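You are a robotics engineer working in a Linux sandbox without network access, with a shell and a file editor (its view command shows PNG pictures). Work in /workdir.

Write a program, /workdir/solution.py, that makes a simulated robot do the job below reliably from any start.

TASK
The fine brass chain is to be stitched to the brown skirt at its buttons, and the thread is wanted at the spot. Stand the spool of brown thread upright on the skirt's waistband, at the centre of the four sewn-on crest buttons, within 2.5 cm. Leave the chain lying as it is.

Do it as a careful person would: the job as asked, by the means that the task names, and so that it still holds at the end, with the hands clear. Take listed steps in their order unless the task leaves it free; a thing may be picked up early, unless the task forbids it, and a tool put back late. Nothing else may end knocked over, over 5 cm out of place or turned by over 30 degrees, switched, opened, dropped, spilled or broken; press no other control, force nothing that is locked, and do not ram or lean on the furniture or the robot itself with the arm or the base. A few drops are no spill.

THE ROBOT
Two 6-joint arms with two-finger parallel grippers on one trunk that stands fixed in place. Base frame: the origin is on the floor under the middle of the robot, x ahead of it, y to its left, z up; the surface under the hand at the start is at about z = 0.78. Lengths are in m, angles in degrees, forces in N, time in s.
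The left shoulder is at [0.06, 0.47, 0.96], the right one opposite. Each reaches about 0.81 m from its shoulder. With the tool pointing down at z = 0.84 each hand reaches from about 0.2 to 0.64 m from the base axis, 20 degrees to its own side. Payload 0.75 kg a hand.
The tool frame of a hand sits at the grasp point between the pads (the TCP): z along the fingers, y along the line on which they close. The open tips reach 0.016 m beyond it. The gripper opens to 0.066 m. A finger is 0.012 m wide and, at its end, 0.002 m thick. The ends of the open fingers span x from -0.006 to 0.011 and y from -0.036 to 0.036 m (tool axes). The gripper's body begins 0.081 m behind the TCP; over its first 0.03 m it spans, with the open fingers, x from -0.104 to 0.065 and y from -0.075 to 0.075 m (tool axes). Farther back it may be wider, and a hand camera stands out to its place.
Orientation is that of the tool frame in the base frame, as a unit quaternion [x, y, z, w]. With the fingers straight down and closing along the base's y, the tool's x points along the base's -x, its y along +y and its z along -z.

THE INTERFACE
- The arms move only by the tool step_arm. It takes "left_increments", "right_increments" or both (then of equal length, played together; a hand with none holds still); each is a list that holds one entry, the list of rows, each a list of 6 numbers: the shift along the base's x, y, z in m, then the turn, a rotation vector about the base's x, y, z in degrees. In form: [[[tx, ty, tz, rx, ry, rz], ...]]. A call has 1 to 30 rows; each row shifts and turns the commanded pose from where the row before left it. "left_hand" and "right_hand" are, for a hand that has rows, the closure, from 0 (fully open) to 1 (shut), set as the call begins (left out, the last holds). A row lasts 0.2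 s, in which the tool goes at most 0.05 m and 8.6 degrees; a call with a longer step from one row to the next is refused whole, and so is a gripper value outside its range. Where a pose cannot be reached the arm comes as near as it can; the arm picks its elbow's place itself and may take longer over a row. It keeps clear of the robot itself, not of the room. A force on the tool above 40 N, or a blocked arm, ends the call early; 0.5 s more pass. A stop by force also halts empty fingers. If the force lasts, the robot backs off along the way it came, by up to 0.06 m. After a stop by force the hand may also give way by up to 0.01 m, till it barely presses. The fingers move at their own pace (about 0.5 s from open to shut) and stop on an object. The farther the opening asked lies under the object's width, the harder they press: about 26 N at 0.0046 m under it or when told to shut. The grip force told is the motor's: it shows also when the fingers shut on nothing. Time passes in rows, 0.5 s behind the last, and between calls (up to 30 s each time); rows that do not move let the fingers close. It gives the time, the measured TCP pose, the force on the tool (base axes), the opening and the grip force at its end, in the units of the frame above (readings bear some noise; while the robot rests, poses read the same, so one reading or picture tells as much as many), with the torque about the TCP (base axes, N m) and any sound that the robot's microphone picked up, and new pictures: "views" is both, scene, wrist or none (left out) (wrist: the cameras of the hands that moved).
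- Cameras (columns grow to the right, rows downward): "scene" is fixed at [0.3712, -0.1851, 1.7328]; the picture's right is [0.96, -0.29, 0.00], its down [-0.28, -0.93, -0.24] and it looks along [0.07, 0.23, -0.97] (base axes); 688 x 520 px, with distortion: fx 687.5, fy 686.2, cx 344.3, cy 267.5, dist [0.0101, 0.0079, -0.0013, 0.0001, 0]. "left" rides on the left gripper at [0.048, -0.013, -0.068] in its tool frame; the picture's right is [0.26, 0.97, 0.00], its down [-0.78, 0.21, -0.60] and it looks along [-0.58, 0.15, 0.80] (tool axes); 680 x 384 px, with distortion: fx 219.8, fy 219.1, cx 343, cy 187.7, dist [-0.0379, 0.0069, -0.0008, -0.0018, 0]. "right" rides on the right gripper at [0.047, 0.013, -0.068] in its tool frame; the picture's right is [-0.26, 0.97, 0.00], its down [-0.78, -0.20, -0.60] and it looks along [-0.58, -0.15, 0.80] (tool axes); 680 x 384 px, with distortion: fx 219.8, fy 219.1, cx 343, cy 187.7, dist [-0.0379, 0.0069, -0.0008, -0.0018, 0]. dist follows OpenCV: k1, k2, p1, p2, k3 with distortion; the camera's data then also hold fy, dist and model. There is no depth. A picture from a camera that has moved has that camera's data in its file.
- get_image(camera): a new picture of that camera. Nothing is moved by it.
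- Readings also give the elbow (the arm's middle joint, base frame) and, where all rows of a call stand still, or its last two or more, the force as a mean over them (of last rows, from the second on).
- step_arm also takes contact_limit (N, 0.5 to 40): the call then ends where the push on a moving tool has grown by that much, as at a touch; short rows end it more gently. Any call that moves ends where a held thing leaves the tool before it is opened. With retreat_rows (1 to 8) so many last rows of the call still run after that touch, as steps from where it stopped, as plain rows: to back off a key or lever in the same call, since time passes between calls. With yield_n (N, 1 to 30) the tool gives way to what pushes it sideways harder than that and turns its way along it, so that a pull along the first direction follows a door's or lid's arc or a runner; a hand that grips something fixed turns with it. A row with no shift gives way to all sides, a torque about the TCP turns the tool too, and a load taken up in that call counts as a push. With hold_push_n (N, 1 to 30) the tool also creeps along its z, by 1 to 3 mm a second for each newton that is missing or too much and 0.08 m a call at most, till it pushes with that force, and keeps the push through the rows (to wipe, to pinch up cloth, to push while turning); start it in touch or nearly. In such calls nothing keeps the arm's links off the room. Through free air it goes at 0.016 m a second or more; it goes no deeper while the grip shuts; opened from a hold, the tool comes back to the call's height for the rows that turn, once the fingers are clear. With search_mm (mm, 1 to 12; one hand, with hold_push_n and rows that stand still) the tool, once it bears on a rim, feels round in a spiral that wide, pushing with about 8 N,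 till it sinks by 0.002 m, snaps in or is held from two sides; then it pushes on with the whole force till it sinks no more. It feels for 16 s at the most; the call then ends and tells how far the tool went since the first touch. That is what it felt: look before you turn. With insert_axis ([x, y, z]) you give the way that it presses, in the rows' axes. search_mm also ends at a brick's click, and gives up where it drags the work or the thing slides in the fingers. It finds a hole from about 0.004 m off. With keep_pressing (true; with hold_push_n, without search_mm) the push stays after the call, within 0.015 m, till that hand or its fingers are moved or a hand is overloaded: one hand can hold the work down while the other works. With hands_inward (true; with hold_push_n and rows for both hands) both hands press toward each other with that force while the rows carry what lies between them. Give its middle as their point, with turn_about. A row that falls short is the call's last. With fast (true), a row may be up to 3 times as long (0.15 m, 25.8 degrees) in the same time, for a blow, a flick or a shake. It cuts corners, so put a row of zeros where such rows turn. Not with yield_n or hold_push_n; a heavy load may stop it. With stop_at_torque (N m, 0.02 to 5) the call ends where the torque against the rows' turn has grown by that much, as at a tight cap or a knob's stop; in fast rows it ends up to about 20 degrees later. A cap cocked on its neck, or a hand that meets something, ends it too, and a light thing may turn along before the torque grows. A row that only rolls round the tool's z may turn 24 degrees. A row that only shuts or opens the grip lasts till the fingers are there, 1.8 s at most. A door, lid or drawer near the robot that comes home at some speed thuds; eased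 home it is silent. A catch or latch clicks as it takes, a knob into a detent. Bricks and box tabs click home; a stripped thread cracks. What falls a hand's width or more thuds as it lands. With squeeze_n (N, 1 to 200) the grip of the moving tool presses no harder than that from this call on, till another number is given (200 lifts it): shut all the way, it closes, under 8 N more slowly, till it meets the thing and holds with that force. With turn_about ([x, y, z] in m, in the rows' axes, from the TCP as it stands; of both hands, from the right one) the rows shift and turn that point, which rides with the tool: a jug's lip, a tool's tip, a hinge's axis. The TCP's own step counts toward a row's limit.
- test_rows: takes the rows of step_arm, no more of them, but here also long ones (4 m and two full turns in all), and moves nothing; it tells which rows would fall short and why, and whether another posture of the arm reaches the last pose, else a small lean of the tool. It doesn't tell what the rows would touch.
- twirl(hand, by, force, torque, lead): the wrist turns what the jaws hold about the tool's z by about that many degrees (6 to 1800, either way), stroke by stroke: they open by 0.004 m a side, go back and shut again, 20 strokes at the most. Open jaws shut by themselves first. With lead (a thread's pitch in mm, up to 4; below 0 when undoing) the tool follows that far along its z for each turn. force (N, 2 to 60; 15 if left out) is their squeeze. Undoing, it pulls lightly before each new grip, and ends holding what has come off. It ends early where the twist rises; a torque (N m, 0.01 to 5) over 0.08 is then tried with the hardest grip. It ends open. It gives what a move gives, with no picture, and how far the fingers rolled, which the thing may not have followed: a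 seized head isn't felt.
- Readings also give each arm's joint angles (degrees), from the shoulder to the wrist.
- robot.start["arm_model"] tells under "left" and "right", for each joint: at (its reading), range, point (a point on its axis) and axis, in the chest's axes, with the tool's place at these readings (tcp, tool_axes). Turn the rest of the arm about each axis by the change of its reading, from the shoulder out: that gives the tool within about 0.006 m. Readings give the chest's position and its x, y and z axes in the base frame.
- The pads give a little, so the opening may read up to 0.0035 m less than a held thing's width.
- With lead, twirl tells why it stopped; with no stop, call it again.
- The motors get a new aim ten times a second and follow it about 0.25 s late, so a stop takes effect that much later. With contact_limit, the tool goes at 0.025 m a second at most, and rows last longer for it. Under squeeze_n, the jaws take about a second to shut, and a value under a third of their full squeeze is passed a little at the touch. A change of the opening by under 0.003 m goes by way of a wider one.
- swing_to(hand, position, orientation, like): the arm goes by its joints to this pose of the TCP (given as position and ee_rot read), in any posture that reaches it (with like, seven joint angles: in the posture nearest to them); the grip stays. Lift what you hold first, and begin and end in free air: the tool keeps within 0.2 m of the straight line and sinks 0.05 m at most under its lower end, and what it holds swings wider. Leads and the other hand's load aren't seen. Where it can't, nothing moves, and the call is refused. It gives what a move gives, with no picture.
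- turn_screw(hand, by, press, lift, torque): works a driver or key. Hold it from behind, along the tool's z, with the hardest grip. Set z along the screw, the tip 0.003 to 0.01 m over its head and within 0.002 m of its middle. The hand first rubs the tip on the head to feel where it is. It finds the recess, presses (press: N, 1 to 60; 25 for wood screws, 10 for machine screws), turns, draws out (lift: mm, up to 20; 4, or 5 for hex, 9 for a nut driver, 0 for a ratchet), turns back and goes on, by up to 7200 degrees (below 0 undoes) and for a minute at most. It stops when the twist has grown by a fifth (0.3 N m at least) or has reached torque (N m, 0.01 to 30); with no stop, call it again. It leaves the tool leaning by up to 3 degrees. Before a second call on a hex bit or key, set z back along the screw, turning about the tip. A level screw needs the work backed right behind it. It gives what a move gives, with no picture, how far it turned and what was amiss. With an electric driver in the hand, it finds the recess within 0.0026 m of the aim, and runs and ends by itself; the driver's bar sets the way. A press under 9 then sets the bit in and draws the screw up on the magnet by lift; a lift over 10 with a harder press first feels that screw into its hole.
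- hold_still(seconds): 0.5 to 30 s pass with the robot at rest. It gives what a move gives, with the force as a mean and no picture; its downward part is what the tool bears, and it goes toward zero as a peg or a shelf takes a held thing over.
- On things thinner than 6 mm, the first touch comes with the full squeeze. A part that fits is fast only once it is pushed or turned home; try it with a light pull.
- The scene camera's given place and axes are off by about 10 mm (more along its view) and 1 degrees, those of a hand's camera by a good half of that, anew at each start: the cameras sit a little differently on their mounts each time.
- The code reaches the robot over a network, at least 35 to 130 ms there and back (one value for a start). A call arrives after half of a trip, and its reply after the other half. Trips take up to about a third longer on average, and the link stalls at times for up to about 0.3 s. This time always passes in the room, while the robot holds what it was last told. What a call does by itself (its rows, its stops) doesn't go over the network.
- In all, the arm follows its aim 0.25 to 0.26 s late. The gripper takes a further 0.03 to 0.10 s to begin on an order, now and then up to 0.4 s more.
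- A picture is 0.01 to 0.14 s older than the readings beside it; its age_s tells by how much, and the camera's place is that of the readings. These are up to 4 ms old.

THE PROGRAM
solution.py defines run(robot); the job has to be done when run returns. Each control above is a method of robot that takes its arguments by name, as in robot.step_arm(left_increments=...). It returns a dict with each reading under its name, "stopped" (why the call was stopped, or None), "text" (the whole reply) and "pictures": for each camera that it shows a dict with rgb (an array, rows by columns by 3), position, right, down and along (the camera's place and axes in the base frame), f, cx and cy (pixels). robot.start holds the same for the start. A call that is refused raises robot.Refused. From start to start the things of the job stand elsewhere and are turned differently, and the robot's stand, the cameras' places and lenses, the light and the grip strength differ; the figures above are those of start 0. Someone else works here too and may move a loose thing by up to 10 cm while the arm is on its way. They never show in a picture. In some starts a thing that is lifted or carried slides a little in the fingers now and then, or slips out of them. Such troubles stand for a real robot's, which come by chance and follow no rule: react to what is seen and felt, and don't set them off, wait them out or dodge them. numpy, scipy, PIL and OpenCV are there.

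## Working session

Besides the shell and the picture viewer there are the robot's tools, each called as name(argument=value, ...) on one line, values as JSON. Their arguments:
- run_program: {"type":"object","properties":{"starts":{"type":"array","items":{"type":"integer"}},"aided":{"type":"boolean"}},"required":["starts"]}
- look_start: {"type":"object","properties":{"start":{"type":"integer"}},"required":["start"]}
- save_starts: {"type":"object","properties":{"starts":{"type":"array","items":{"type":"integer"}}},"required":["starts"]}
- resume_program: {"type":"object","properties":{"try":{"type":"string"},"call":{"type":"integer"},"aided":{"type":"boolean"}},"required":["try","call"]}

Start 0 reads:
clock: 0.0
left_position: [0.3268, 0.1371, 1.0597]
left_ee_rot: [0.001, 1.0, 0.005, -0.003]
left_force: [-0.3, 0.3, -0.1]
left_moment: [0.05, 0.01, 0.01]
left_grip_width: 0.066
left_finger_force: 0.1
left_joint angles: [51.3, 13.9, 0.0, 71.8, 0.0, 95.0, 51.2]
left_elbow: [0.141, 0.3691, 1.2371]
right_position: [0.3377, -0.1055, 0.9734]
right_ee_rot: [0.0, 1.0, -0.004, -0.004]
right_force: [0.9, 0.4, -0.8]
right_moment: [0.01, -0.07, 0.0]
right_grip_width: 0.066
right_finger_force: 0.1
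right_joint angles: [52.7, 21.2, 0.0, 77.4, 0.1, 82.1, 52.6]
right_elbow: [0.1591, -0.34, 1.2183]
chest position: [-0.0, -0.0001, 0.96]
chest axes: [[1.0, -0.0002, 0.0], [0.0002, 1.0, 0.0], [0.0, 0.0, 1.0]]
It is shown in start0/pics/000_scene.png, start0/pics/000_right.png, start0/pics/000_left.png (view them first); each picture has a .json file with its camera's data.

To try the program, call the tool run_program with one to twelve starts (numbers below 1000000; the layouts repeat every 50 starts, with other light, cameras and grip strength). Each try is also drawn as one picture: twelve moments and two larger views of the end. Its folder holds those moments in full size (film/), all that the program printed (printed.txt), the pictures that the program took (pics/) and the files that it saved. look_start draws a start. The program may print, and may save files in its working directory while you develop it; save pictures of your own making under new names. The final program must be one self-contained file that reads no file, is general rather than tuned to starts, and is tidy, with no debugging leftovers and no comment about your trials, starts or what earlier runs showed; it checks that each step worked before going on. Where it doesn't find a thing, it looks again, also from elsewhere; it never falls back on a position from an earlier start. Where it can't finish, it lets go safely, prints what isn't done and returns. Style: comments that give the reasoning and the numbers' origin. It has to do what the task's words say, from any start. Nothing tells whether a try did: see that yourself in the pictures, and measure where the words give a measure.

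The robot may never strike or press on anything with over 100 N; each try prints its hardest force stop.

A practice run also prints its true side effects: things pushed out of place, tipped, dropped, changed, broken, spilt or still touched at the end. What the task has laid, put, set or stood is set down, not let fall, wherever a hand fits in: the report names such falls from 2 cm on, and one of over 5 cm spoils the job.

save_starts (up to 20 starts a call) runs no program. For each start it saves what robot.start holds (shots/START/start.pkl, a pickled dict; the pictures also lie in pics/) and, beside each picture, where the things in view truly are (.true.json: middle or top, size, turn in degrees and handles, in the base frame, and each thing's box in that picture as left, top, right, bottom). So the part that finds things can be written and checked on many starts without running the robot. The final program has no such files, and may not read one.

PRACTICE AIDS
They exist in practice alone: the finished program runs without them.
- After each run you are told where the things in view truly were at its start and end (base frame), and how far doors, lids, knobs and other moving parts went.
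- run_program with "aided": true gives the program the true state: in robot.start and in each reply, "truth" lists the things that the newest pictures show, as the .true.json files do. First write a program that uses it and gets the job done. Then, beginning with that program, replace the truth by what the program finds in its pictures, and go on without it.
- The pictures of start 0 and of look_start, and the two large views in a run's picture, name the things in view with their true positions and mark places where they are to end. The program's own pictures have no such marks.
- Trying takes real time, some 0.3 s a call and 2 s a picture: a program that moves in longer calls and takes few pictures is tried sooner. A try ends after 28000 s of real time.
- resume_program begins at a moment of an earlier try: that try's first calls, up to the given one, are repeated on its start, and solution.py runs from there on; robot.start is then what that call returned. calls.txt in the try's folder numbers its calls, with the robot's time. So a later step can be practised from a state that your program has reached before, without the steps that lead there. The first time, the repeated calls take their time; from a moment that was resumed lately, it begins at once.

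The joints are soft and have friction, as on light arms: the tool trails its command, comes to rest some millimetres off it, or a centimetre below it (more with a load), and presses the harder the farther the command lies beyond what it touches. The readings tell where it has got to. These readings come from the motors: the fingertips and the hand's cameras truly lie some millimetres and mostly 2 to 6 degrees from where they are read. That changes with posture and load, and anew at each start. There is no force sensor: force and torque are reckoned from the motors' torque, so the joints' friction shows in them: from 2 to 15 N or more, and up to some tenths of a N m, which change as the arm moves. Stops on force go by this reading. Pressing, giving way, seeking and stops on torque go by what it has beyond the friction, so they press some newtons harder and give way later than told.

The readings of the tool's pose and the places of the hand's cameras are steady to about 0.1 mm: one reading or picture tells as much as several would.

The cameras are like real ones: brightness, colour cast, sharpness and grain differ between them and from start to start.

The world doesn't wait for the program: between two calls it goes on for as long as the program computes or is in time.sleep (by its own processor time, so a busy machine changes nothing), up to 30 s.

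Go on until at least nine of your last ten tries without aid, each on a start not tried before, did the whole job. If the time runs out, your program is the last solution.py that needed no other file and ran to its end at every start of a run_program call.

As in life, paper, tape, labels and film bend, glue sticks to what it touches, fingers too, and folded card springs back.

```bash
cd /workdir; ls -laR . | head -50; cat start0/pics/*.json
```

```text
.:
total 16
drwxr-xr-x  4 agent agent 4096 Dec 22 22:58 .
drwxr-xr-x 22 root  root  4096 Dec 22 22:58 ..
drwxr-xr-x  2 agent agent 4096 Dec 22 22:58 pics
drwxr-xr-x  3 agent agent 4096 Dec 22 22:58 start0

./pics:
total 8
drwxr-xr-x 2 agent agent 4096 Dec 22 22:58 .
drwxr-xr-x 4 agent agent 4096 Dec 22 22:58 ..

./start0:
total 12
drwxr-xr-x 3 agent agent 4096 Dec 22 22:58 .
drwxr-xr-x 4 agent agent 4096 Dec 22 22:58 ..
drwxr-xr-x 2 agent agent 4096 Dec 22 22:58 pics

./start0/pics:
total 1252
drwxr-xr-x 2 agent agent   4096 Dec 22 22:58 .
drwxr-xr-x 3 agent agent   4096 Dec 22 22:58 ..
-rw-r--r-- 1 agent agent    278 Jan  1  1970 000_left.json
-rw-r--r-- 1 agent agent 350912 Jan  1  1970 000_left.png
-rw-r--r-- 1 agent agent    279 Jan  1  1970 000_right.json
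-rw-r--r-- 1 agent agent 361760 Jan  1  1970 000_right.png
-rw-r--r-- 1 agent agent    276 Jan  1  1970 000_scene.json
-rw-r--r-- 1 agent agent 541733 Jan  1  1970 000_scene.png
{"position": [0.2791, 0.1231, 1.1273], "right": [-0.2537, 0.9672, 0.0111], "down": [0.7798, 0.1977, 0.5939], "along": [0.5722, 0.1594, -0.8044], "f": 219.8, "cx": 343.0, "cy": 187.7, "fy": 219.1, "dist": [-0.0379, 0.0069, -0.0008, -0.0018, 0], "model": "radial", "age_s": 0.019}{"position": [0.291, -0.0924, 1.0417], "right": [0.2559, 0.9666, -0.011], "down": [0.7802, -0.1999, 0.5927], "along": [0.5707, -0.1603, -0.8054], "f": 219.8, "cx": 343.0, "cy": 187.7, "fy": 219.1, "dist": [-0.0379, 0.0069, -0.0008, -0.0018, 0], "model": "radial", "age_s": 0.041}{"position": [0.3712, -0.1851, 1.7328], "right": [0.9567, -0.2911, 0.0], "down": [-0.2829, -0.9299, -0.2352], "along": [0.0685, 0.225, -0.9719], "f": 687.5, "cx": 344.3, "cy": 267.5, "fy": 686.2, "dist": [0.0101, 0.0079, -0.0013, 0.0001, 0], "model": "radial", "age_s": 0.026}
```

View /workdir/start0/pics/000_scene.png

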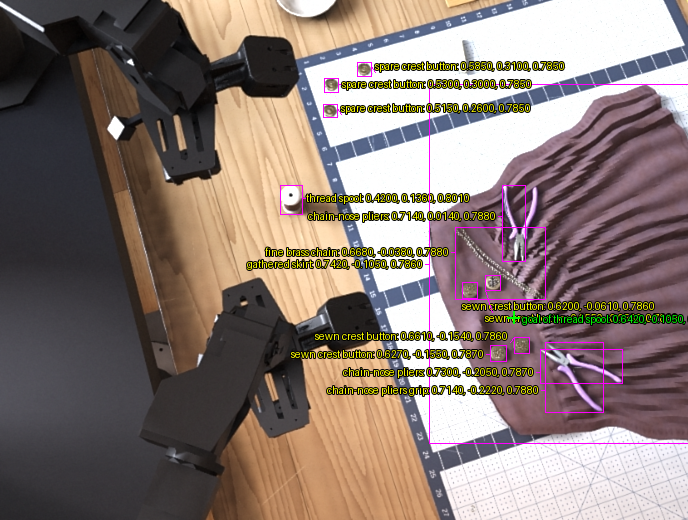

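View /workdir/start0/pics/000_right.png

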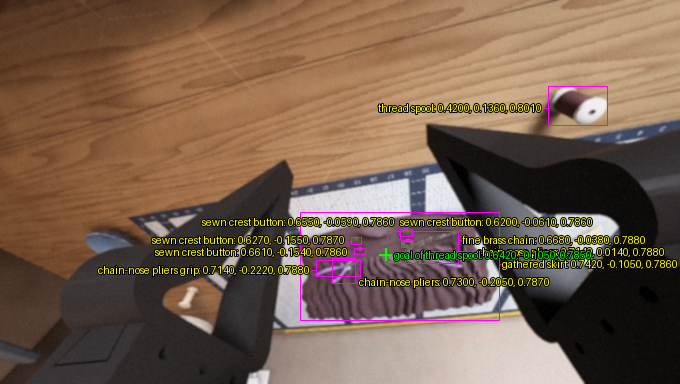

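View /workdir/start0/pics/000_left.png

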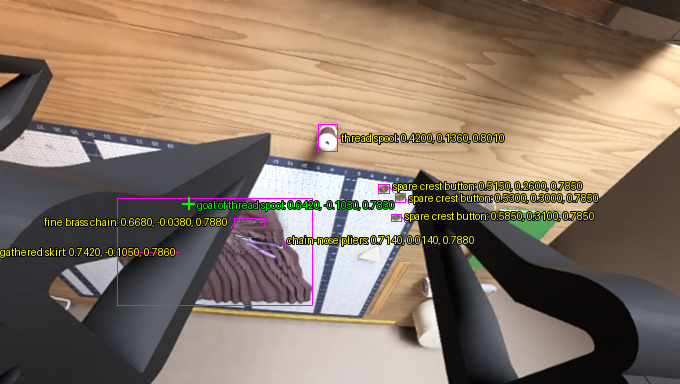

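save_starts(starts=[0,1,2,3,4,5,6,7,8,9,10,11,12,13,14,15,16,17,18,19])

```text
shots/0: start.pkl, pics/000_scene.true.json, pics/000_right.true.json, pics/000_left.true.json
shots/1: start.pkl, pics/000_scene.true.json, pics/000_right.true.json, pics/000_left.true.json
shots/2: start.pkl, pics/000_scene.true.json, pics/000_right.true.json, pics/000_left.true.json
shots/3: start.pkl, pics/000_scene.true.json, pics/000_right.true.json, pics/000_left.true.json
shots/4: start.pkl, pics/000_scene.true.json, pics/000_right.true.json, pics/000_left.true.json
shots/5: start.pkl, pics/000_scene.true.json, pics/000_right.true.json, pics/000_left.true.json
shots/6: start.pkl, pics/000_scene.true.json, pics/000_right.true.json, pics/000_left.true.json
shots/7: start.pkl, pics/000_scene.true.json, pics/000_right.true.json, pics/000_left.true.json
shots/8: start.pkl, pics/000_scene.true.json, pics/000_right.true.json, pics/000_left.true.json
shots/9: start.pkl, pics/000_scene.true.json, pics/000_right.true.json, pics/000_left.true.json
shots/10: start.pkl, pics/000_scene.true.json, pics/000_right.true.json, pics/000_left.true.json
shots/11: start.pkl, pics/000_scene.true.json, pics/000_right.true.json, pics/000_left.true.json
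shots/12: start.pkl, pics/000_scene.true.json, pics/000_right.true.json, pics/000_left.true.json
shots/13: start.pkl, pics/000_scene.true.json, pics/000_right.true.json, pics/000_left.true.json
shots/14: start.pkl, pics/000_scene.true.json, pics/000_right.true.json, pics/000_left.true.json
shots/15: start.pkl, pics/000_scene.true.json, pics/000_right.true.json, pics/000_left.true.json
shots/16: start.pkl, pics/000_scene.true.json, pics/000_right.true.json, pics/000_left.true.json
shots/17: start.pkl, pics/000_scene.true.json, pics/000_right.true.json, pics/000_left.true.json
shots/18: start.pkl, pics/000_scene.true.json, pics/000_right.true.json, pics/000_left.true.json
shots/19: start.pkl, pics/000_scene.true.json, pics/000_right.true.json, pics/000_left.true.json
```

```bash
cd /workdir; ls -R shots/0; cat shots/0/pics/000_scene.true.json; python -c "
import pickle
s=pickle.load(open('shots/0/start.pkl','rb'))
for k,v in s.items():
    if k=='pictures':
        for c,p in v.items(): print(c,{a:(b if a!='rgb' else b.shape) for a,b in p.items()})
    else: print(k,repr(v))
"; nproc; python -V; python -c "import cv2,scipy,numpy;print(cv2.__version__,scipy.__version__,numpy.__version__)"
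```

```text
shots/0:
pics
start.pkl

shots/0/pics:
000_left.json
000_left.png
000_left.true.json
000_right.json
000_right.png
000_right.true.json
000_scene.json
000_scene.png
000_scene.true.json
{"time_s": 0.0, "things": [{"name": "thread spool", "centre": [0.42, 0.136, 0.801], "size": [0.028, 0.028, 0.043], "yaw": -3.0, "tilt": 0, "foot_top_z": [0.78, 0.823], "box": [280, 185, 302, 214]}, {"name": "gathered skirt", "centre": [0.742, -0.105, 0.786], "corners": [[0.997, -0.377, 0.783], [0.99, 0.156, 0.783], [0.598, 0.048, 0.789], [0.614, -0.262, 0.789]], "top_z": 0.795, "own_corners": [[0.598, 0.048, 0.789], [0.614, -0.262, 0.789], [0.997, -0.377, 0.783], [0.99, 0.156, 0.783]], "lies_open": 1.0, "box": [429, 84, 705, 443]}, {"name": "fine brass chain", "centre": [0.668, -0.038, 0.788], "corners": [[0.714, -0.102, 0.79], [0.633, 0.029, 0.794], [0.63, 0.027, 0.794], [0.714, -0.102, 0.79]], "top_z": 0.794, "box": [455, 227, 545, 299]}, {"name": "sewn crest button", "centre": [0.62, -0.061, 0.786], "size": [0.021, 0.021, 0.006], "yaw": -89.0, "tilt": 3, "foot_top_z": [0.783, 0.79], "box": [462, 282, 477, 298]}, {"name": "sewn crest button", "centre": [0.627, -0.155, 0.787], "size": [0.021, 0.021, 0.006], "yaw": -93.0, "tilt": 1, "foot_top_z": [0.784, 0.789], "box": [490, 345, 506, 361]}, {"name": "spare crest button", "centre": [0.515, 0.26, 0.785], "size": [0.021, 0.021, 0.006], "yaw": 40.0, "tilt": 180, "foot_top_z": [0.782, 0.788], "box": [323, 104, 337, 117]}, {"name": "sewn crest button", "centre": [0.655, -0.059, 0.786], "size": [0.021, 0.021, 0.006], "yaw": -58.0, "tilt": 2, "foot_top_z": [0.783, 0.79], "box": [485, 275, 500, 290]}, {"name": "sewn crest button", "centre": [0.661, -0.154, 0.786], "size": [0.021, 0.021, 0.006], "yaw": -97.0, "tilt": 3, "foot_top_z": [0.783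, 0.79], "box": [514, 337, 529, 353]}, {"name": "spare crest button", "centre": [0.53, 0.3, 0.785], "size": [0.021, 0.021, 0.006], "yaw": -70.0, "tilt": 180, "foot_top_z": [0.782, 0.788], "box": [324, 78, 338, 92]}, {"name": "spare crest button", "centre": [0.585, 0.31, 0.785], "size": [0.021, 0.021, 0.006], "yaw": -150.0, "tilt": 180, "foot_top_z": [0.782, 0.788], "box": [357, 62, 371, 76]}, {"name": "chain-nose pliers", "centre": [0.714, 0.014, 0.788], "size": [0.114, 0.022, 0.007], "yaw": -103.0, "tilt": 1, "foot_top_z": [0.783, 0.792], "box": [502, 185, 525, 261]}, {"name": "chain-nose pliers grip", "centre": [0.714, -0.222, 0.788], "handles": [[0.718, -0.243, 0.788]], "moves": "turns", "axis": [0.0, -0.01, -1.0], "pivot": [0.709, -0.192, 0.787], "now": 20.8, "shut_open": [21.0, 0.0], "box": [545, 342, 603, 412]}, {"name": "chain-nose pliers", "centre": [0.73, -0.205, 0.787], "size": [0.116, 0.022, 0.007], "yaw": 135.0, "tilt": 0, "foot_top_z": [0.784, 0.791], "box": [540, 349, 622, 383]}]}stopped None
text 'clock: 0.0\nleft_position: [0.3268, 0.1371, 1.0597]\nleft_ee_rot: [0.001, 1.0, 0.005, -0.003]\nleft_force: [-0.3, 0.3, -0.1]\nleft_moment: [0.05, 0.01, 0.01]\nleft_grip_width: 0.066\nleft_finger_force: 0.1\nleft_joint angles: [51.3, 13.9, 0.0, 71.8, 0.0, 95.0, 51.2]\nleft_elbow: [0.141, 0.3691, 1.2371]\nright_position: [0.3377, -0.1055, 0.9734]\nright_ee_rot: [0.0, 1.0, -0.004, -0.004]\nright_force: [0.9, 0.4, -0.8]\nright_moment: [0.01, -0.07, 0.0]\nright_grip_width: 0.066\nright_finger_force: 0.1\nright_joint angles: [52.7, 21.2, 0.0, 77.4, 0.1, 82.1, 52.6]\nright_elbow: [0.1591, -0.34, 1.2183]\nchest position: [-0.0, -0.0001, 0.96]\nchest axes: [[1.0, -0.0002, 0.0], [0.0002, 1.0, 0.0], [0.0, 0.0, 1.0]]'
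clock 0.0
left_position [0.3268, 0.1371, 1.0597]
left_ee_rot [0.001, 1.0, 0.005, -0.003]
left_force [-0.3, 0.3, -0.1]
left_moment [0.05, 0.01, 0.01]
left_grip_width 0.066
left_finger_force 0.1
left_joint angles [51.3, 13.9, 0.0, 71.8, 0.0, 95.0, 51.2]
left_elbow [0.141, 0.3691, 1.2371]
right_position [0.3377, -0.1055, 0.9734]
right_ee_rot [0.0, 1.0, -0.004, -0.004]
right_force [0.9, 0.4, -0.8]
right_moment [0.01, -0.07, 0.0]
right_grip_width 0.066
right_finger_force 0.1
right_joint angles [52.7, 21.2, 0.0, 77.4, 0.1, 82.1, 52.6]
right_elbow [0.1591, -0.34, 1.2183]
chest position [-0.0, -0.0001, 0.96]
chest axes [[1.0, -0.0002, 0.0], [0.0002, 1.0, 0.0], [0.0, 0.0, 1.0]]
scene {'position': array([ 0.3712, -0.1851,  1.7328]), 'right': array([ 0.9567, -0.2911,  0.    ]), 'down': array([-0.2829, -0.9299, -0.2352]), 'along': array([ 0.0685,  0.225 , -0.9719]), 'f': 687.5, 'cx': 344.3, 'cy': 267.5, 'fy': 686.2, 'dist': array([ 0.0101,  0.0079, -0.0013,  0.0001,  0.    ]), 'model': 'radial', 'age_s': 0.026, 'rgb': (520, 688, 3)}
right {'position': array([ 0.291 , -0.0924,  1.0417]), 'right': array([ 0.2559,  0.9666, -0.011 ]), 'down': array([ 0.7802, -0.1999,  0.5927]), 'along': array([ 0.5707, -0.1603, -0.8054]), 'f': 219.8, 'cx': 343.0, 'cy': 187.7, 'fy': 219.1, 'dist': array([-0.0379,  0.0069, -0.0008, -0.0018,  0.    ]), 'model': 'radial', 'age_s': 0.041, 'rgb': (384, 680, 3)}
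left {'position': array([0.2791, 0.1231, 1.1273]), 'right': array([-0.2537,  0.9672,  0.0111]), 'down': array([0.7798, 0.1977, 0.5939]), 'along': array([ 0.5722,  0.1594, -0.8044]), 'f': 219.8, 'cx': 343.0, 'cy': 187.7, 'fy': 219.1, 'dist': array([-0.0379,  0.0069, -0.0008, -0.0018,  0.    ]), 'model': 'radial', 'age_s': 0.019, 'rgb': (384, 680, 3)}
arm_model {'left': {'at': [51.3, 13.91, 0.0, 71.81, -0.04, 95.0, 51.18], 'range': [[-175.0, 175.0], [-104.0, 70.0], [0.0, 0.0], [2.0, 178.0], [-175.0, 175.0], [-105.0, 126.0], [-175.0, 175.0]], 'point': [[0.06, 0.47, -0.048], [0.06, 0.47, 0.0], [0.06, 0.47, 0.0], [0.1412, 0.3686, 0.2769], [0.2659, 0.2129, 0.2918], [0.3283, 0.1351, 0.2993], [0.3275, 0.1362, 0.1946]], 'axis': [[0.0, 0.0, -1.0], [0.7805, 0.6252, 0.0], [0.0, 0.0, 0.0], [0.7805, 0.6252, 0.0], [-0.6235, 0.7783, -0.0747], [0.7804, 0.6253, 0.0008], [0.0072, -0.0102, 0.9999]], 'slides': [False, False, False, False, False, False, False], 'tcp': [0.3269, 0.1371, 0.0996], 'tool_axes': [[-1.0, 0.0013, 0.0064], [0.0013, 0.9999, 0.0102], [-0.0064, 0.0102, -0.9999]]}, 'right': {'at': [52.67, 21.22, 0.0, 77.41, 0.1, 82.08, 52.56], 'range': [[-175.0, 175.0], [-104.0, 70.0], [0.0, 0.0], [2.0, 178.0], [-175.0, 175.0], [-105.0, 126.0], [-175.0, 175.0]], 'point': [[0.06, -0.47, -0.0481], [0.06, -0.47, 0.0], [0.06, -0.47, 0.0], [0.1595, -0.3395, 0.2581], [0.2794, -0.1823, 0.2281], [0.3394, -0.1037, 0.2131], [0.3384, -0.1046, 0.1084]], 'axis': [[0.0, 0.0, 1.0], [-0.7952, 0.6064, 0.0], [0.0, 0.0, 0.0], [-0.7952, 0.6064, 0.0], [0.5995, 0.7862, -0.1499], [-0.795, 0.6066, 0.0017], [-0.0088, -0.0087, -0.9999]], 'slides': [False, False, False, False, False, False, False], 'tcp': [0.3377, -0.1054, 0.0134], 'tool_axes': [[-1.0, -0.0008, 0.008], [-0.0009, 1.0, -0.0087], [-0.008, -0.0087, -0.9999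]]}}
2
Python 3.13.15
4.12.0 1.16.1 2.3.5
```

save_starts(starts=[20,21,22,23,24,25,26,27,28,29])

```text
shots/20: start.pkl, pics/000_scene.true.json, pics/000_right.true.json, pics/000_left.true.json
shots/21: start.pkl, pics/000_scene.true.json, pics/000_right.true.json, pics/000_left.true.json
shots/22: start.pkl, pics/000_scene.true.json, pics/000_right.true.json, pics/000_left.true.json
shots/23: start.pkl, pics/000_scene.true.json, pics/000_right.true.json, pics/000_left.true.json
shots/24: start.pkl, pics/000_scene.true.json, pics/000_right.true.json, pics/000_left.true.json
shots/25: start.pkl, pics/000_scene.true.json, pics/000_right.true.json, pics/000_left.true.json
shots/26: start.pkl, pics/000_scene.true.json, pics/000_right.true.json, pics/000_left.true.json
shots/27: start.pkl, pics/000_scene.true.json, pics/000_right.true.json, pics/000_left.true.json
shots/28: start.pkl, pics/000_scene.true.json, pics/000_right.true.json, pics/000_left.true.json
shots/29: start.pkl, pics/000_scene.true.json, pics/000_right.true.json, pics/000_left.true.json
```

```bash
cd /workdir; mkdir -p dev; cat > dev/mont.py <<'E'
import sys,cv2,numpy as np
def mont(files,out,cols,scale=1.0,labels=None):
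    ims=[]
    for i,f in enumerate(files):
        im=cv2.imread(f) if isinstance(f,str) else f.copy()
        if scale!=1: im=cv2.resize(im,None,fx=scale,fy=scale,interpolation=cv2.INTER_AREA if scale<1 else cv2.INTER_CUBIC)
        cv2.putText(im,str(labels[i] if labels else i),(4,18),0,0.6,(0,255,0),2)
        ims.append(im)
    h=max(i.shape[0] for i in ims);w=max(i.shape[1] for i in ims)
    rows=(len(ims)+cols-1)//cols
    M=np.zeros((rows*h,cols*w,3),np.uint8)
    for i,im in enumerate(ims): M[i//cols*h:i//cols*h+im.shape[0],i%cols*w:i%cols*w+im.shape[1]]=im
    cv2.imwrite(out,M)
E
cd dev; python -c "
from mont import *
for k in range(0,18,6):
    mont([f'../shots/{i}/pics/000_scene.png' for i in range(k,k+6)],f'm{k}.png',3,0.9,list(range(k,k+6)))
import json,pickle
for i in range(20):
    T=json.load(open(f'../shots/{i}/pics/000_scene.true.json'))['things']
    s=pickle.load(open(f'../shots/{i}/start.pkl','rb'))
    sp=[t for t in T if t['name']=='thread spool']
    b=np.array([t['centre'] for t in T if t['name']=='sewn crest button'])
    print(i,[(t['centre'],t['size'],t['tilt']) for t in sp],len(b),b.mean(0).round(3) if len(b) else None,s['left_position'],s['right_position'],s['pictures']['scene']['position'],set(t['name'] for t in T)-{'thread spool','sewn crest button','spare crest button','chain-nose pliers','chain-nose pliers grip','gathered skirt','fine brass chain'})
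"
```

```text
0 [([0.42, 0.136, 0.801], [0.028, 0.028, 0.043], 0)] 4 [ 0.641 -0.107  0.786] [0.3268, 0.1371, 1.0597] [0.3377, -0.1055, 0.9734] [ 0.3712 -0.1851  1.7328] set()
1 [([0.443, -0.079, 0.801], [0.028, 0.028, 0.043], 0)] 3 [ 0.686 -0.173  0.786] [0.287, 0.0425, 1.0514] [0.3515, -0.2267, 1.0493] [0.6398 0.0108 1.7471] set()
2 [([0.338, -0.028, 0.801], [0.028, 0.028, 0.043], 0)] 4 [ 0.641 -0.107  0.786] [0.3951, 0.1384, 0.9734] [0.3153, -0.1624, 1.0515] [ 0.7595 -0.3624  2.0467] {'white dish', 'marking chalk'}
3 [([0.339, 0.045, 0.801], [0.028, 0.028, 0.043], 0)] 4 [ 0.641 -0.107  0.786] [0.3412, 0.0938, 0.9732] [0.4134, -0.2566, 0.9948] [ 0.7769 -0.0506  1.7214] {'large cog charm', 'small cog charm'}
4 [([0.452, -0.034, 0.801], [0.028, 0.028, 0.043], 0)] 1 [ 0.67  -0.111  0.786] [0.3418, 0.0922, 0.9735] [0.3141, -0.1643, 1.0928] [0.7301 0.1437 1.7272] {'white dish'}
5 [([0.44, -0.025, 0.801], [0.028, 0.028, 0.043], 0)] 4 [ 0.641 -0.107  0.786] [0.3399, 0.0993, 1.0483] [0.3795, -0.1755, 0.9737] [ 0.8088 -0.3668  1.9994] {'large cog charm'}
6 [([0.311, -0.006, 0.801], [0.028, 0.028, 0.043], 0)] 4 [ 0.641 -0.107  0.786] [0.2774, 0.0856, 1.0668] [0.3227, -0.1466, 1.0138] [ 0.6517 -0.1083  1.7694] set()
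7 [([0.392, 0.01, 0.801], [0.028, 0.028, 0.043], 0)] 2 [ 0.638 -0.06   0.786] [0.329, 0.1303, 1.0073] [0.2945, -0.1961, 1.0961] [ 0.5684 -0.0127  1.7606] {'white dish'}
8 [([0.409, -0.029, 0.801], [0.028, 0.028, 0.043], 0)] 4 [ 0.641 -0.107  0.786] [0.3455, 0.0765, 0.9978] [0.3068, -0.1768, 1.087] [0.6008 0.1997 1.7064] set()
9 [([0.37, 0.086, 0.801], [0.028, 0.028, 0.043], 0)] 2 [ 0.624 -0.108  0.786] [0.3218, 0.1478, 1.0379] [0.3119, -0.1673, 1.0809] [ 0.7668 -0.1277  1.7133] set()
10 [([0.302, -0.031, 0.801], [0.028, 0.028, 0.043], 0)] 4 [ 0.641 -0.107  0.786] [0.2738, 0.097, 1.068] [0.3524, -0.2256, 1.004] [ 0.5338 -0.385   1.7291] set()
11 [([0.313, -0.041, 0.801], [0.028, 0.028, 0.043], 0)] 4 [ 0.641 -0.157  0.786] [0.3521, 0.038, 0.9717] [0.3655, -0.2037, 1.0418] [ 0.6851 -0.3079  1.73  ] set()
12 [([0.394, 0.069, 0.801], [0.028, 0.028, 0.043], 0)] 4 [ 0.641 -0.107  0.786] [0.271, 0.1037, 1.0865] [0.4298, -0.2338, 0.9966] [ 0.4897 -0.1467  1.7632] {'large cog charm', 'small cog charm', 'gridded craft mat'}
13 [([0.37, -0.001, 0.801], [0.028, 0.028, 0.043], 0)] 4 [ 0.641 -0.157  0.786] [0.3421, 0.0915, 0.9734] [0.372, -0.1901, 1.0059] [ 0.701  -0.251   1.7213] {'white dish', 'marking chalk'}
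14 [([0.369, -0.008, 0.801], [0.028, 0.028, 0.043], 0)] 4 [ 0.641 -0.107  0.786] [0.3366, 0.1094, 1.0121] [0.3432, -0.2398, 1.0661] [ 0.7856 -0.0209  1.7025] {'large cog charm'}
15 [([0.361, 0.031, 0.801], [0.028, 0.028, 0.043], 0)] 4 [ 0.641 -0.107  0.786] [0.2797, 0.0791, 1.0572] [0.3631, -0.2074, 1.0368] [ 0.5778 -0.377   1.7035] {'large cog charm'}
16 [([0.329, 0.021, 0.801], [0.028, 0.028, 0.043], 0)] 4 [ 0.641 -0.157  0.786] [0.3956, 0.1356, 0.9728] [0.361, -0.2117, 1.0305] [0.3503 0.0105 1.7961] {'white dish', 'marking chalk'}
17 [([0.343, -0.039, 0.801], [0.028, 0.028, 0.043], 0)] 4 [ 0.641 -0.107  0.786] [0.3408, 0.0942, 0.9735] [0.3465, -0.2352, 1.0609] [ 0.5674 -0.0824  1.7727] {'large cog charm'}
18 [([0.323, 0.019, 0.801], [0.028, 0.028, 0.043], 0)] 4 [ 0.641 -0.107  0.786] [0.3385, 0.1026, 0.9739] [0.3728, -0.1896, 1.0214] [ 0.6253 -0.2712  1.7413] set()
19 [([0.411, 0.031, 0.801], [0.028, 0.028, 0.043], 0)] 4 [ 0.641 -0.107  0.786] [0.2672, 0.1141, 1.0749] [0.3185, -0.1555, 1.0624] [0.5743 0.1009 1.7424] set()
```

View /workdir/dev/m0.png

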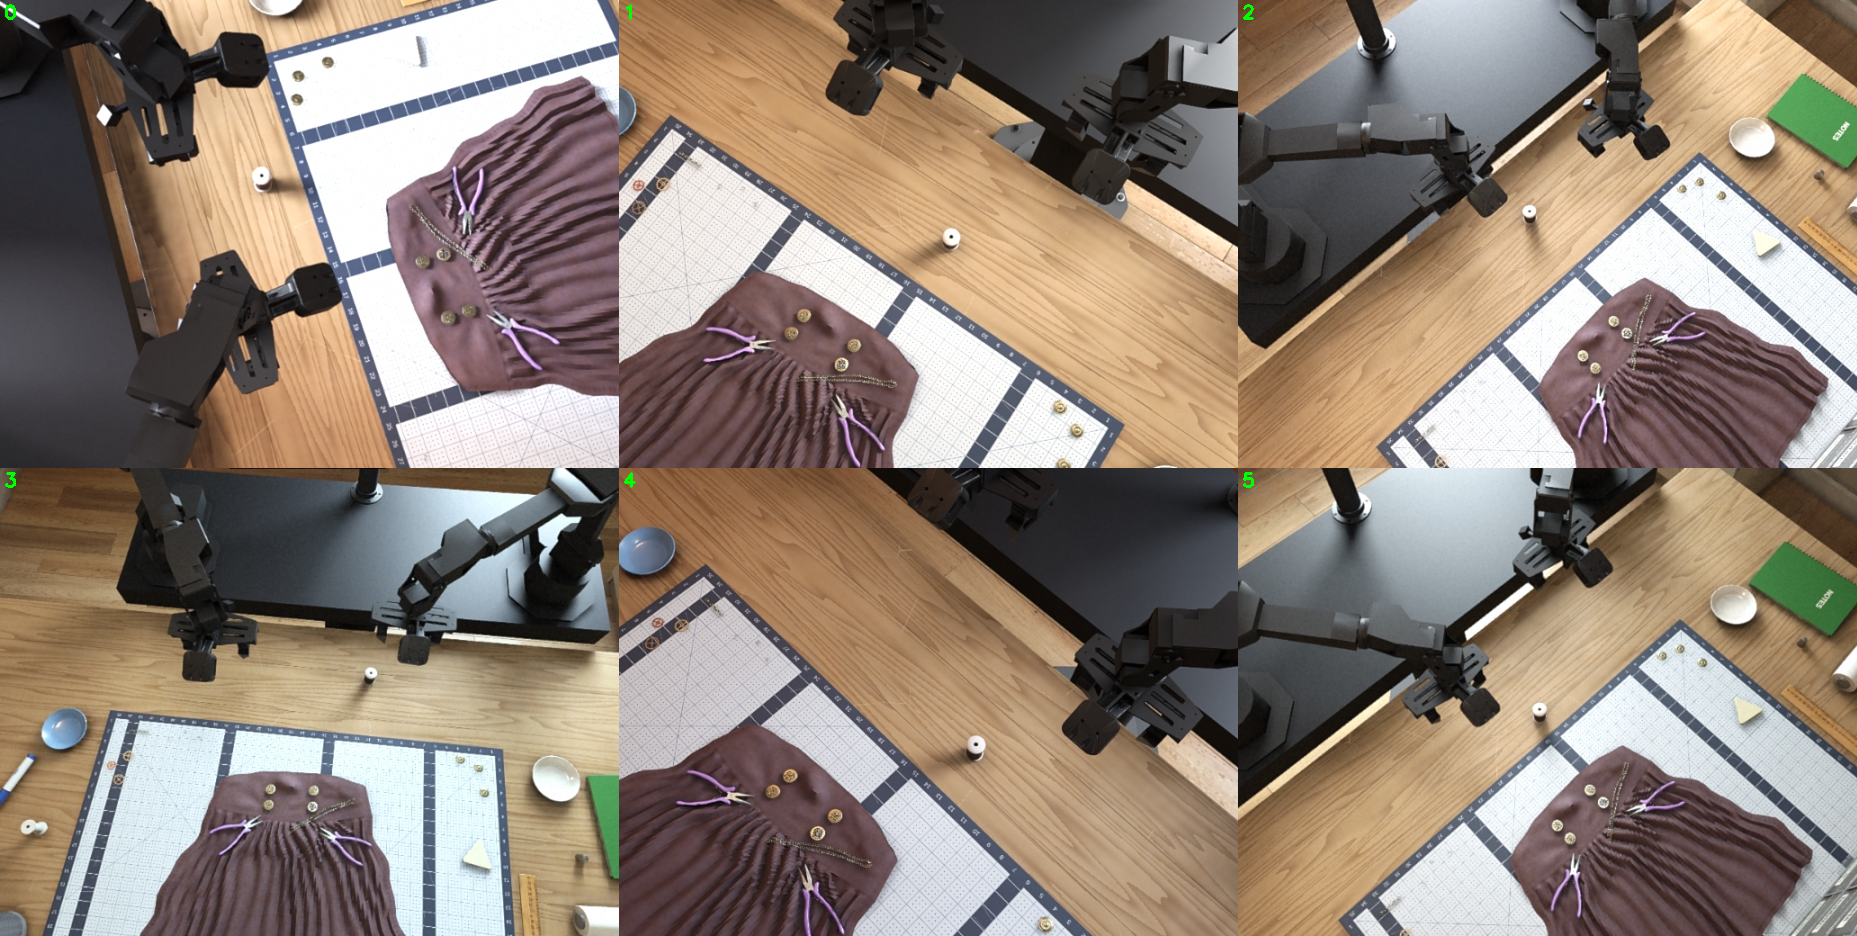

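View /workdir/dev/m6.png

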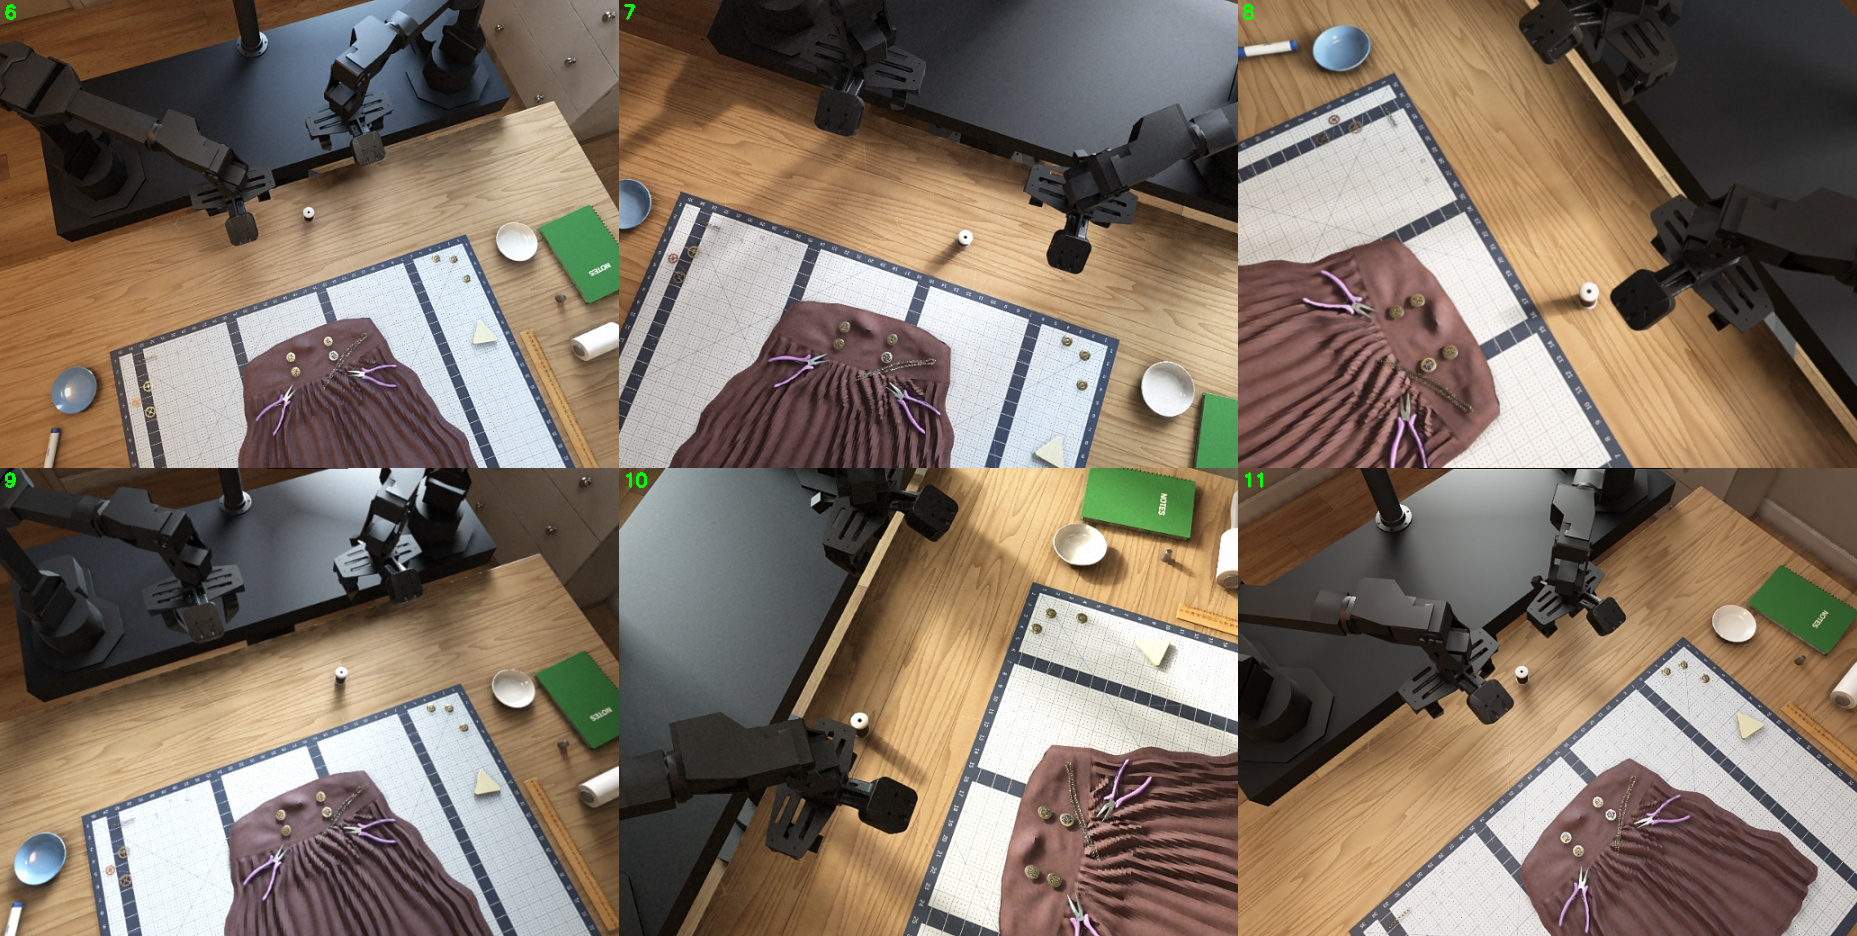

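View /workdir/dev/m12.png

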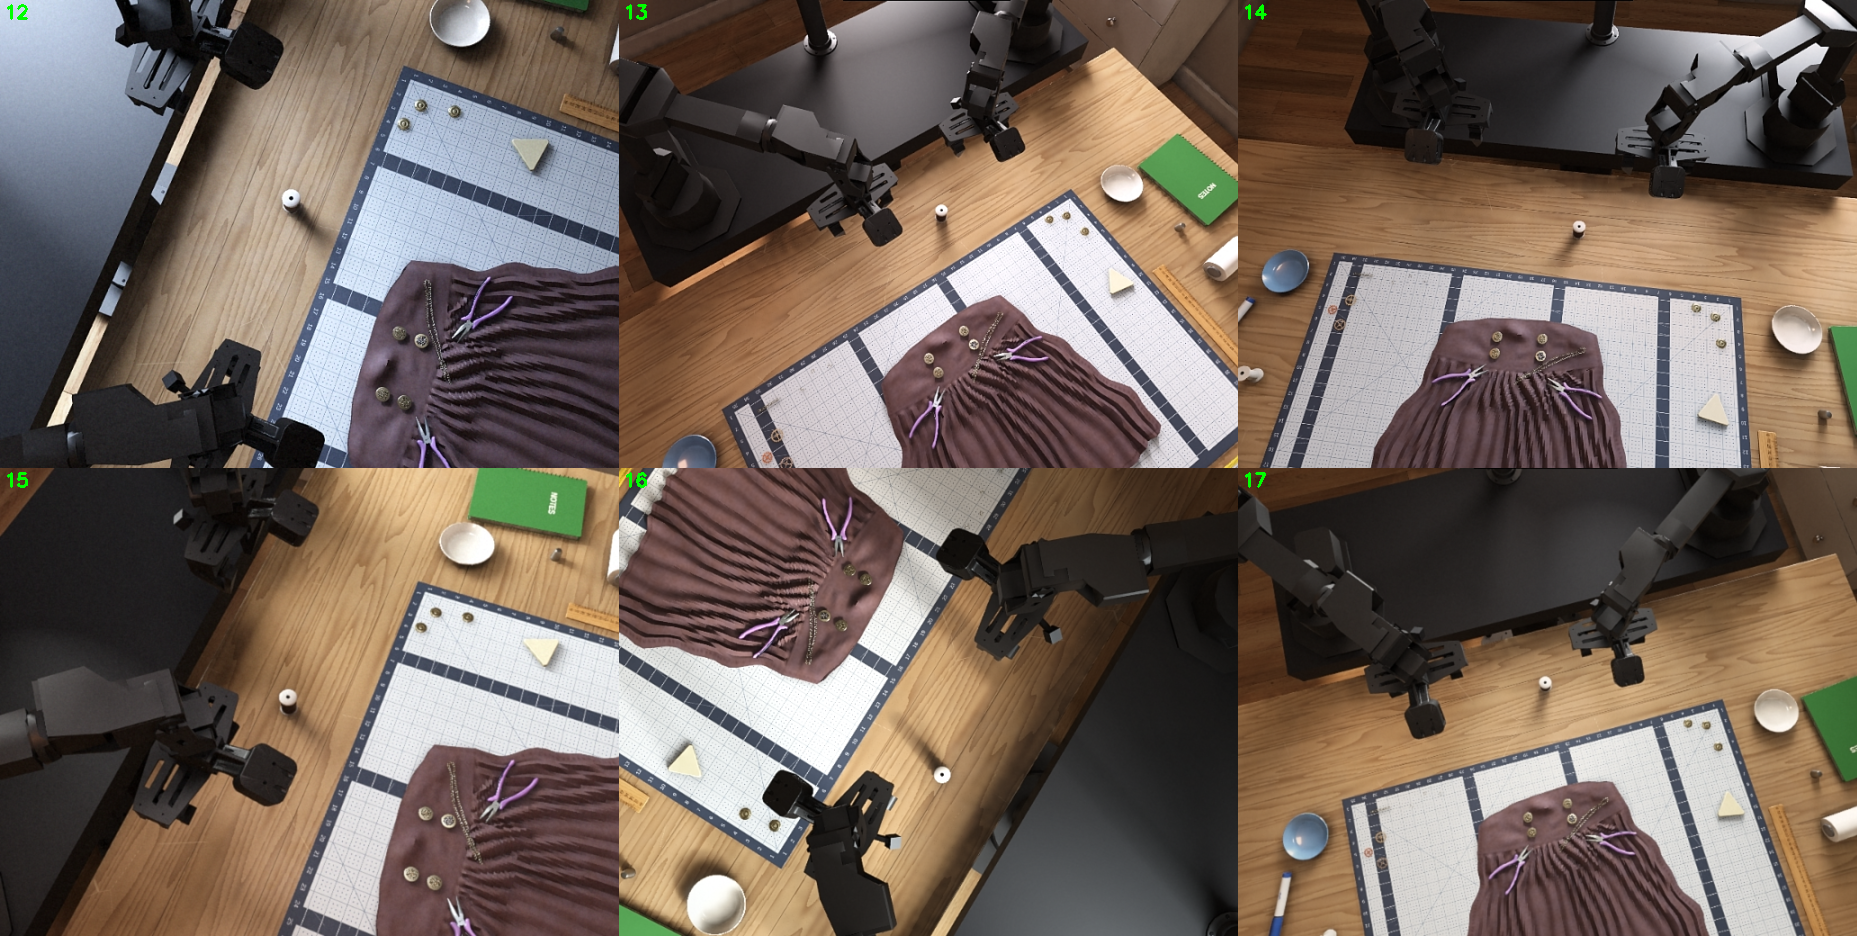

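```bash
cd /workdir/dev; cat > geo.py <<'E'
import numpy as np,cv2,pickle,json
def load(i): return pickle.load(open(f'/workdir/shots/{i}/start.pkl','rb'))
def truth(i):
    out=[]
    for c in ('scene','left','right'):
        for t in json.load(open(f'/workdir/shots/{i}/pics/000_{c}.true.json'))['things']:
            if not any(o['name']==t['name'] and o['centre']==t['centre'] for o in out): out.append(t)
    return out
def project(p,P):
    P=np.asarray(P,float); R=np.array([p['right'],p['down'],p['along']])
    q=(P-p['position'])@R.T
    x=q[...,0]/q[...,2];y=q[...,1]/q[...,2]
    k1,k2,p1,p2,k3=p['dist'];r2=x*x+y*y
    f=1+k1*r2+k2*r2*r2+k3*r2**3
    xd=x*f+2*p1*x*y+p2*(r2+2*x*x);yd=y*f+p1*(r2+2*y*y)+2*p2*x*y
    return np.stack([p['f']*xd+p['cx'],p['fy']*yd+p['cy']],-1)
def ortho(p,x0,x1,y0,y1,z,res):
    xs=np.arange(x1,x0,-res);ys=np.arange(y1,y0,-res)
    X,Y=np.meshgrid(xs,ys,indexing='ij')
    uv=project(p,np.stack([X,Y,np.full_like(X,z)],-1)).astype(np.float32)
    return cv2.remap(p['rgb'],uv[...,0],uv[...,1],cv2.INTER_CUBIC)
E
python -c "
from geo import *;from mont import *
ims=[]
for i in [0,1,4,8,10,12,15,16,19]:
    s=load(i);T=truth(i)
    sk=[t for t in T if t['name']=='gathered skirt'][0]
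    c=np.array(sk['centre'])+[-0.101,-0.002,0]
    ims.append(ortho(s['pictures']['scene'],c[0]-.07,c[0]+.07,c[1]-.1,c[1]+.1,.788,.00035)[...,::-1].copy())
mont(ims,'z.png',3)
for i in range(30):
    T=truth(i)
    sk=[t for t in T if t['name']=='gathered skirt'][0]
    print(i,sk['centre'],sk['top_z'],[t['centre'] for t in T if t['name']=='thread spool'],[t['centre'] for t in T if t['name']=='sewn crest button'])
print(set(t['name'] for i in range(30) for t in truth(i)))
"
```

```text
0 [0.742, -0.105, 0.786] 0.795 [[0.42, 0.136, 0.801]] [[0.62, -0.061, 0.786], [0.627, -0.155, 0.787], [0.655, -0.059, 0.786], [0.661, -0.154, 0.786]]
1 [0.792, -0.155, 0.786] 0.795 [[0.443, -0.079, 0.801]] [[0.677, -0.205, 0.787], [0.67, -0.111, 0.786], [0.711, -0.204, 0.786]]
2 [0.742, -0.105, 0.786] 0.795 [[0.338, -0.028, 0.801]] [[0.62, -0.061, 0.786], [0.655, -0.059, 0.786], [0.627, -0.155, 0.787], [0.661, -0.154, 0.786]]
3 [0.742, -0.105, 0.786] 0.795 [[0.339, 0.045, 0.801]] [[0.627, -0.155, 0.787], [0.661, -0.154, 0.786], [0.62, -0.061, 0.786], [0.655, -0.059, 0.786]]
4 [0.792, -0.155, 0.786] 0.795 [[0.452, -0.034, 0.801]] [[0.67, -0.111, 0.786]]
5 [0.742, -0.105, 0.786] 0.795 [[0.44, -0.025, 0.801]] [[0.627, -0.155, 0.787], [0.62, -0.061, 0.786], [0.661, -0.154, 0.786], [0.655, -0.059, 0.786]]
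6 [0.742, -0.105, 0.786] 0.795 [[0.311, -0.006, 0.801]] [[0.627, -0.155, 0.787], [0.62, -0.061, 0.786], [0.661, -0.154, 0.786], [0.655, -0.059, 0.786]]
7 [0.742, -0.105, 0.786] 0.795 [[0.392, 0.01, 0.801]] [[0.62, -0.061, 0.786], [0.655, -0.059, 0.786]]
8 [0.742, -0.105, 0.786] 0.795 [[0.409, -0.029, 0.801]] [[0.62, -0.061, 0.786], [0.655, -0.059, 0.786], [0.627, -0.155, 0.787], [0.661, -0.154, 0.786]]
9 [0.742, -0.105, 0.786] 0.795 [[0.37, 0.086, 0.801]] [[0.627, -0.155, 0.787], [0.62, -0.061, 0.786]]
10 [0.742, -0.105, 0.786] 0.795 [[0.302, -0.031, 0.801]] [[0.627, -0.155, 0.787], [0.62, -0.061, 0.786], [0.661, -0.154, 0.786], [0.655, -0.059, 0.786]]
11 [0.742, -0.155, 0.786] 0.795 [[0.313, -0.041, 0.801]] [[0.62, -0.111, 0.786], [0.627, -0.205, 0.787], [0.655, -0.109, 0.786], [0.661, -0.204, 0.786]]
12 [0.742, -0.105, 0.786] 0.795 [[0.394, 0.069, 0.801]] [[0.627, -0.155, 0.787], [0.661, -0.154, 0.786], [0.62, -0.061, 0.786], [0.655, -0.059, 0.786]]
13 [0.742, -0.155, 0.786] 0.795 [[0.37, -0.001, 0.801]] [[0.627, -0.205, 0.787], [0.62, -0.111, 0.786], [0.661, -0.204, 0.786], [0.655, -0.109, 0.786]]
14 [0.742, -0.105, 0.786] 0.795 [[0.369, -0.008, 0.801]] [[0.62, -0.061, 0.786], [0.627, -0.155, 0.787], [0.655, -0.059, 0.786], [0.661, -0.154, 0.786]]
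15 [0.742, -0.105, 0.786] 0.795 [[0.361, 0.031, 0.801]] [[0.627, -0.155, 0.787], [0.62, -0.061, 0.786], [0.661, -0.154, 0.786], [0.655, -0.059, 0.786]]
16 [0.742, -0.155, 0.786] 0.795 [[0.329, 0.021, 0.801]] [[0.627, -0.205, 0.787], [0.62, -0.111, 0.786], [0.661, -0.204, 0.786], [0.655, -0.109, 0.786]]
17 [0.742, -0.105, 0.786] 0.795 [[0.343, -0.039, 0.801]] [[0.62, -0.061, 0.786], [0.655, -0.059, 0.786], [0.627, -0.155, 0.787], [0.661, -0.154, 0.786]]
18 [0.742, -0.105, 0.786] 0.795 [[0.323, 0.019, 0.801]] [[0.627, -0.155, 0.787], [0.62, -0.061, 0.786], [0.661, -0.154, 0.786], [0.655, -0.059, 0.786]]
19 [0.742, -0.105, 0.786] 0.795 [[0.411, 0.031, 0.801]] [[0.627, -0.155, 0.787], [0.62, -0.061, 0.786], [0.661, -0.154, 0.786], [0.655, -0.059, 0.786]]
20 [0.742, -0.105, 0.786] 0.795 [[0.333, -0.03, 0.801]] [[0.627, -0.155, 0.787], [0.62, -0.061, 0.786], [0.661, -0.154, 0.786], [0.655, -0.059, 0.786]]
21 [0.742, -0.105, 0.786] 0.795 [[0.427, 0.052, 0.801]] [[0.627, -0.155, 0.787], [0.661, -0.154, 0.786], [0.62, -0.061, 0.786], [0.655, -0.059, 0.786]]
22 [0.742, -0.105, 0.786] 0.795 [[0.34, 0.065, 0.801]] [[0.627, -0.155, 0.787], [0.62, -0.061, 0.786], [0.661, -0.154, 0.786], [0.655, -0.059, 0.786]]
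23 [0.742, -0.105, 0.786] 0.795 [[0.395, 0.002, 0.801]] [[0.62, -0.061, 0.786], [0.655, -0.059, 0.786], [0.627, -0.155, 0.787], [0.661, -0.154, 0.786]]
24 [0.742, -0.105, 0.786] 0.795 [[0.405, 0.148, 0.801]] [[0.62, -0.061, 0.786], [0.627, -0.155, 0.787], [0.655, -0.059, 0.786], [0.661, -0.154, 0.786]]
25 [0.742, -0.105, 0.786] 0.795 [[0.395, 0.068, 0.801]] [[0.62, -0.061, 0.786], [0.627, -0.155, 0.787], [0.655, -0.059, 0.786], [0.661, -0.154, 0.786]]
26 [0.742, -0.105, 0.786] 0.795 [[0.406, -0.037, 0.801]] [[0.627, -0.155, 0.787], [0.661, -0.154, 0.786], [0.62, -0.061, 0.786], [0.655, -0.059, 0.786]]
27 [0.742, -0.105, 0.786] 0.795 [[0.364, 0.068, 0.801]] [[0.62, -0.061, 0.786]]
28 [0.742, -0.105, 0.786] 0.795 [[0.404, -0.004, 0.801]] [[0.627, -0.155, 0.787], [0.62, -0.061, 0.786]]
29 [0.742, -0.105, 0.786] 0.795 [[0.397, 0.038, 0.801]] [[0.627, -0.155, 0.787], [0.62, -0.061, 0.786], [0.661, -0.154, 0.786], [0.655, -0.059, 0.786]]
{'spare crest button', 'sewn crest button', 'chain-nose pliers grip', 'gathered skirt', 'chain-nose pliers', 'small cog charm', 'gridded craft mat', 'fine brass chain', 'thread spool', 'white dish', 'large cog charm', 'marking chalk'}
```

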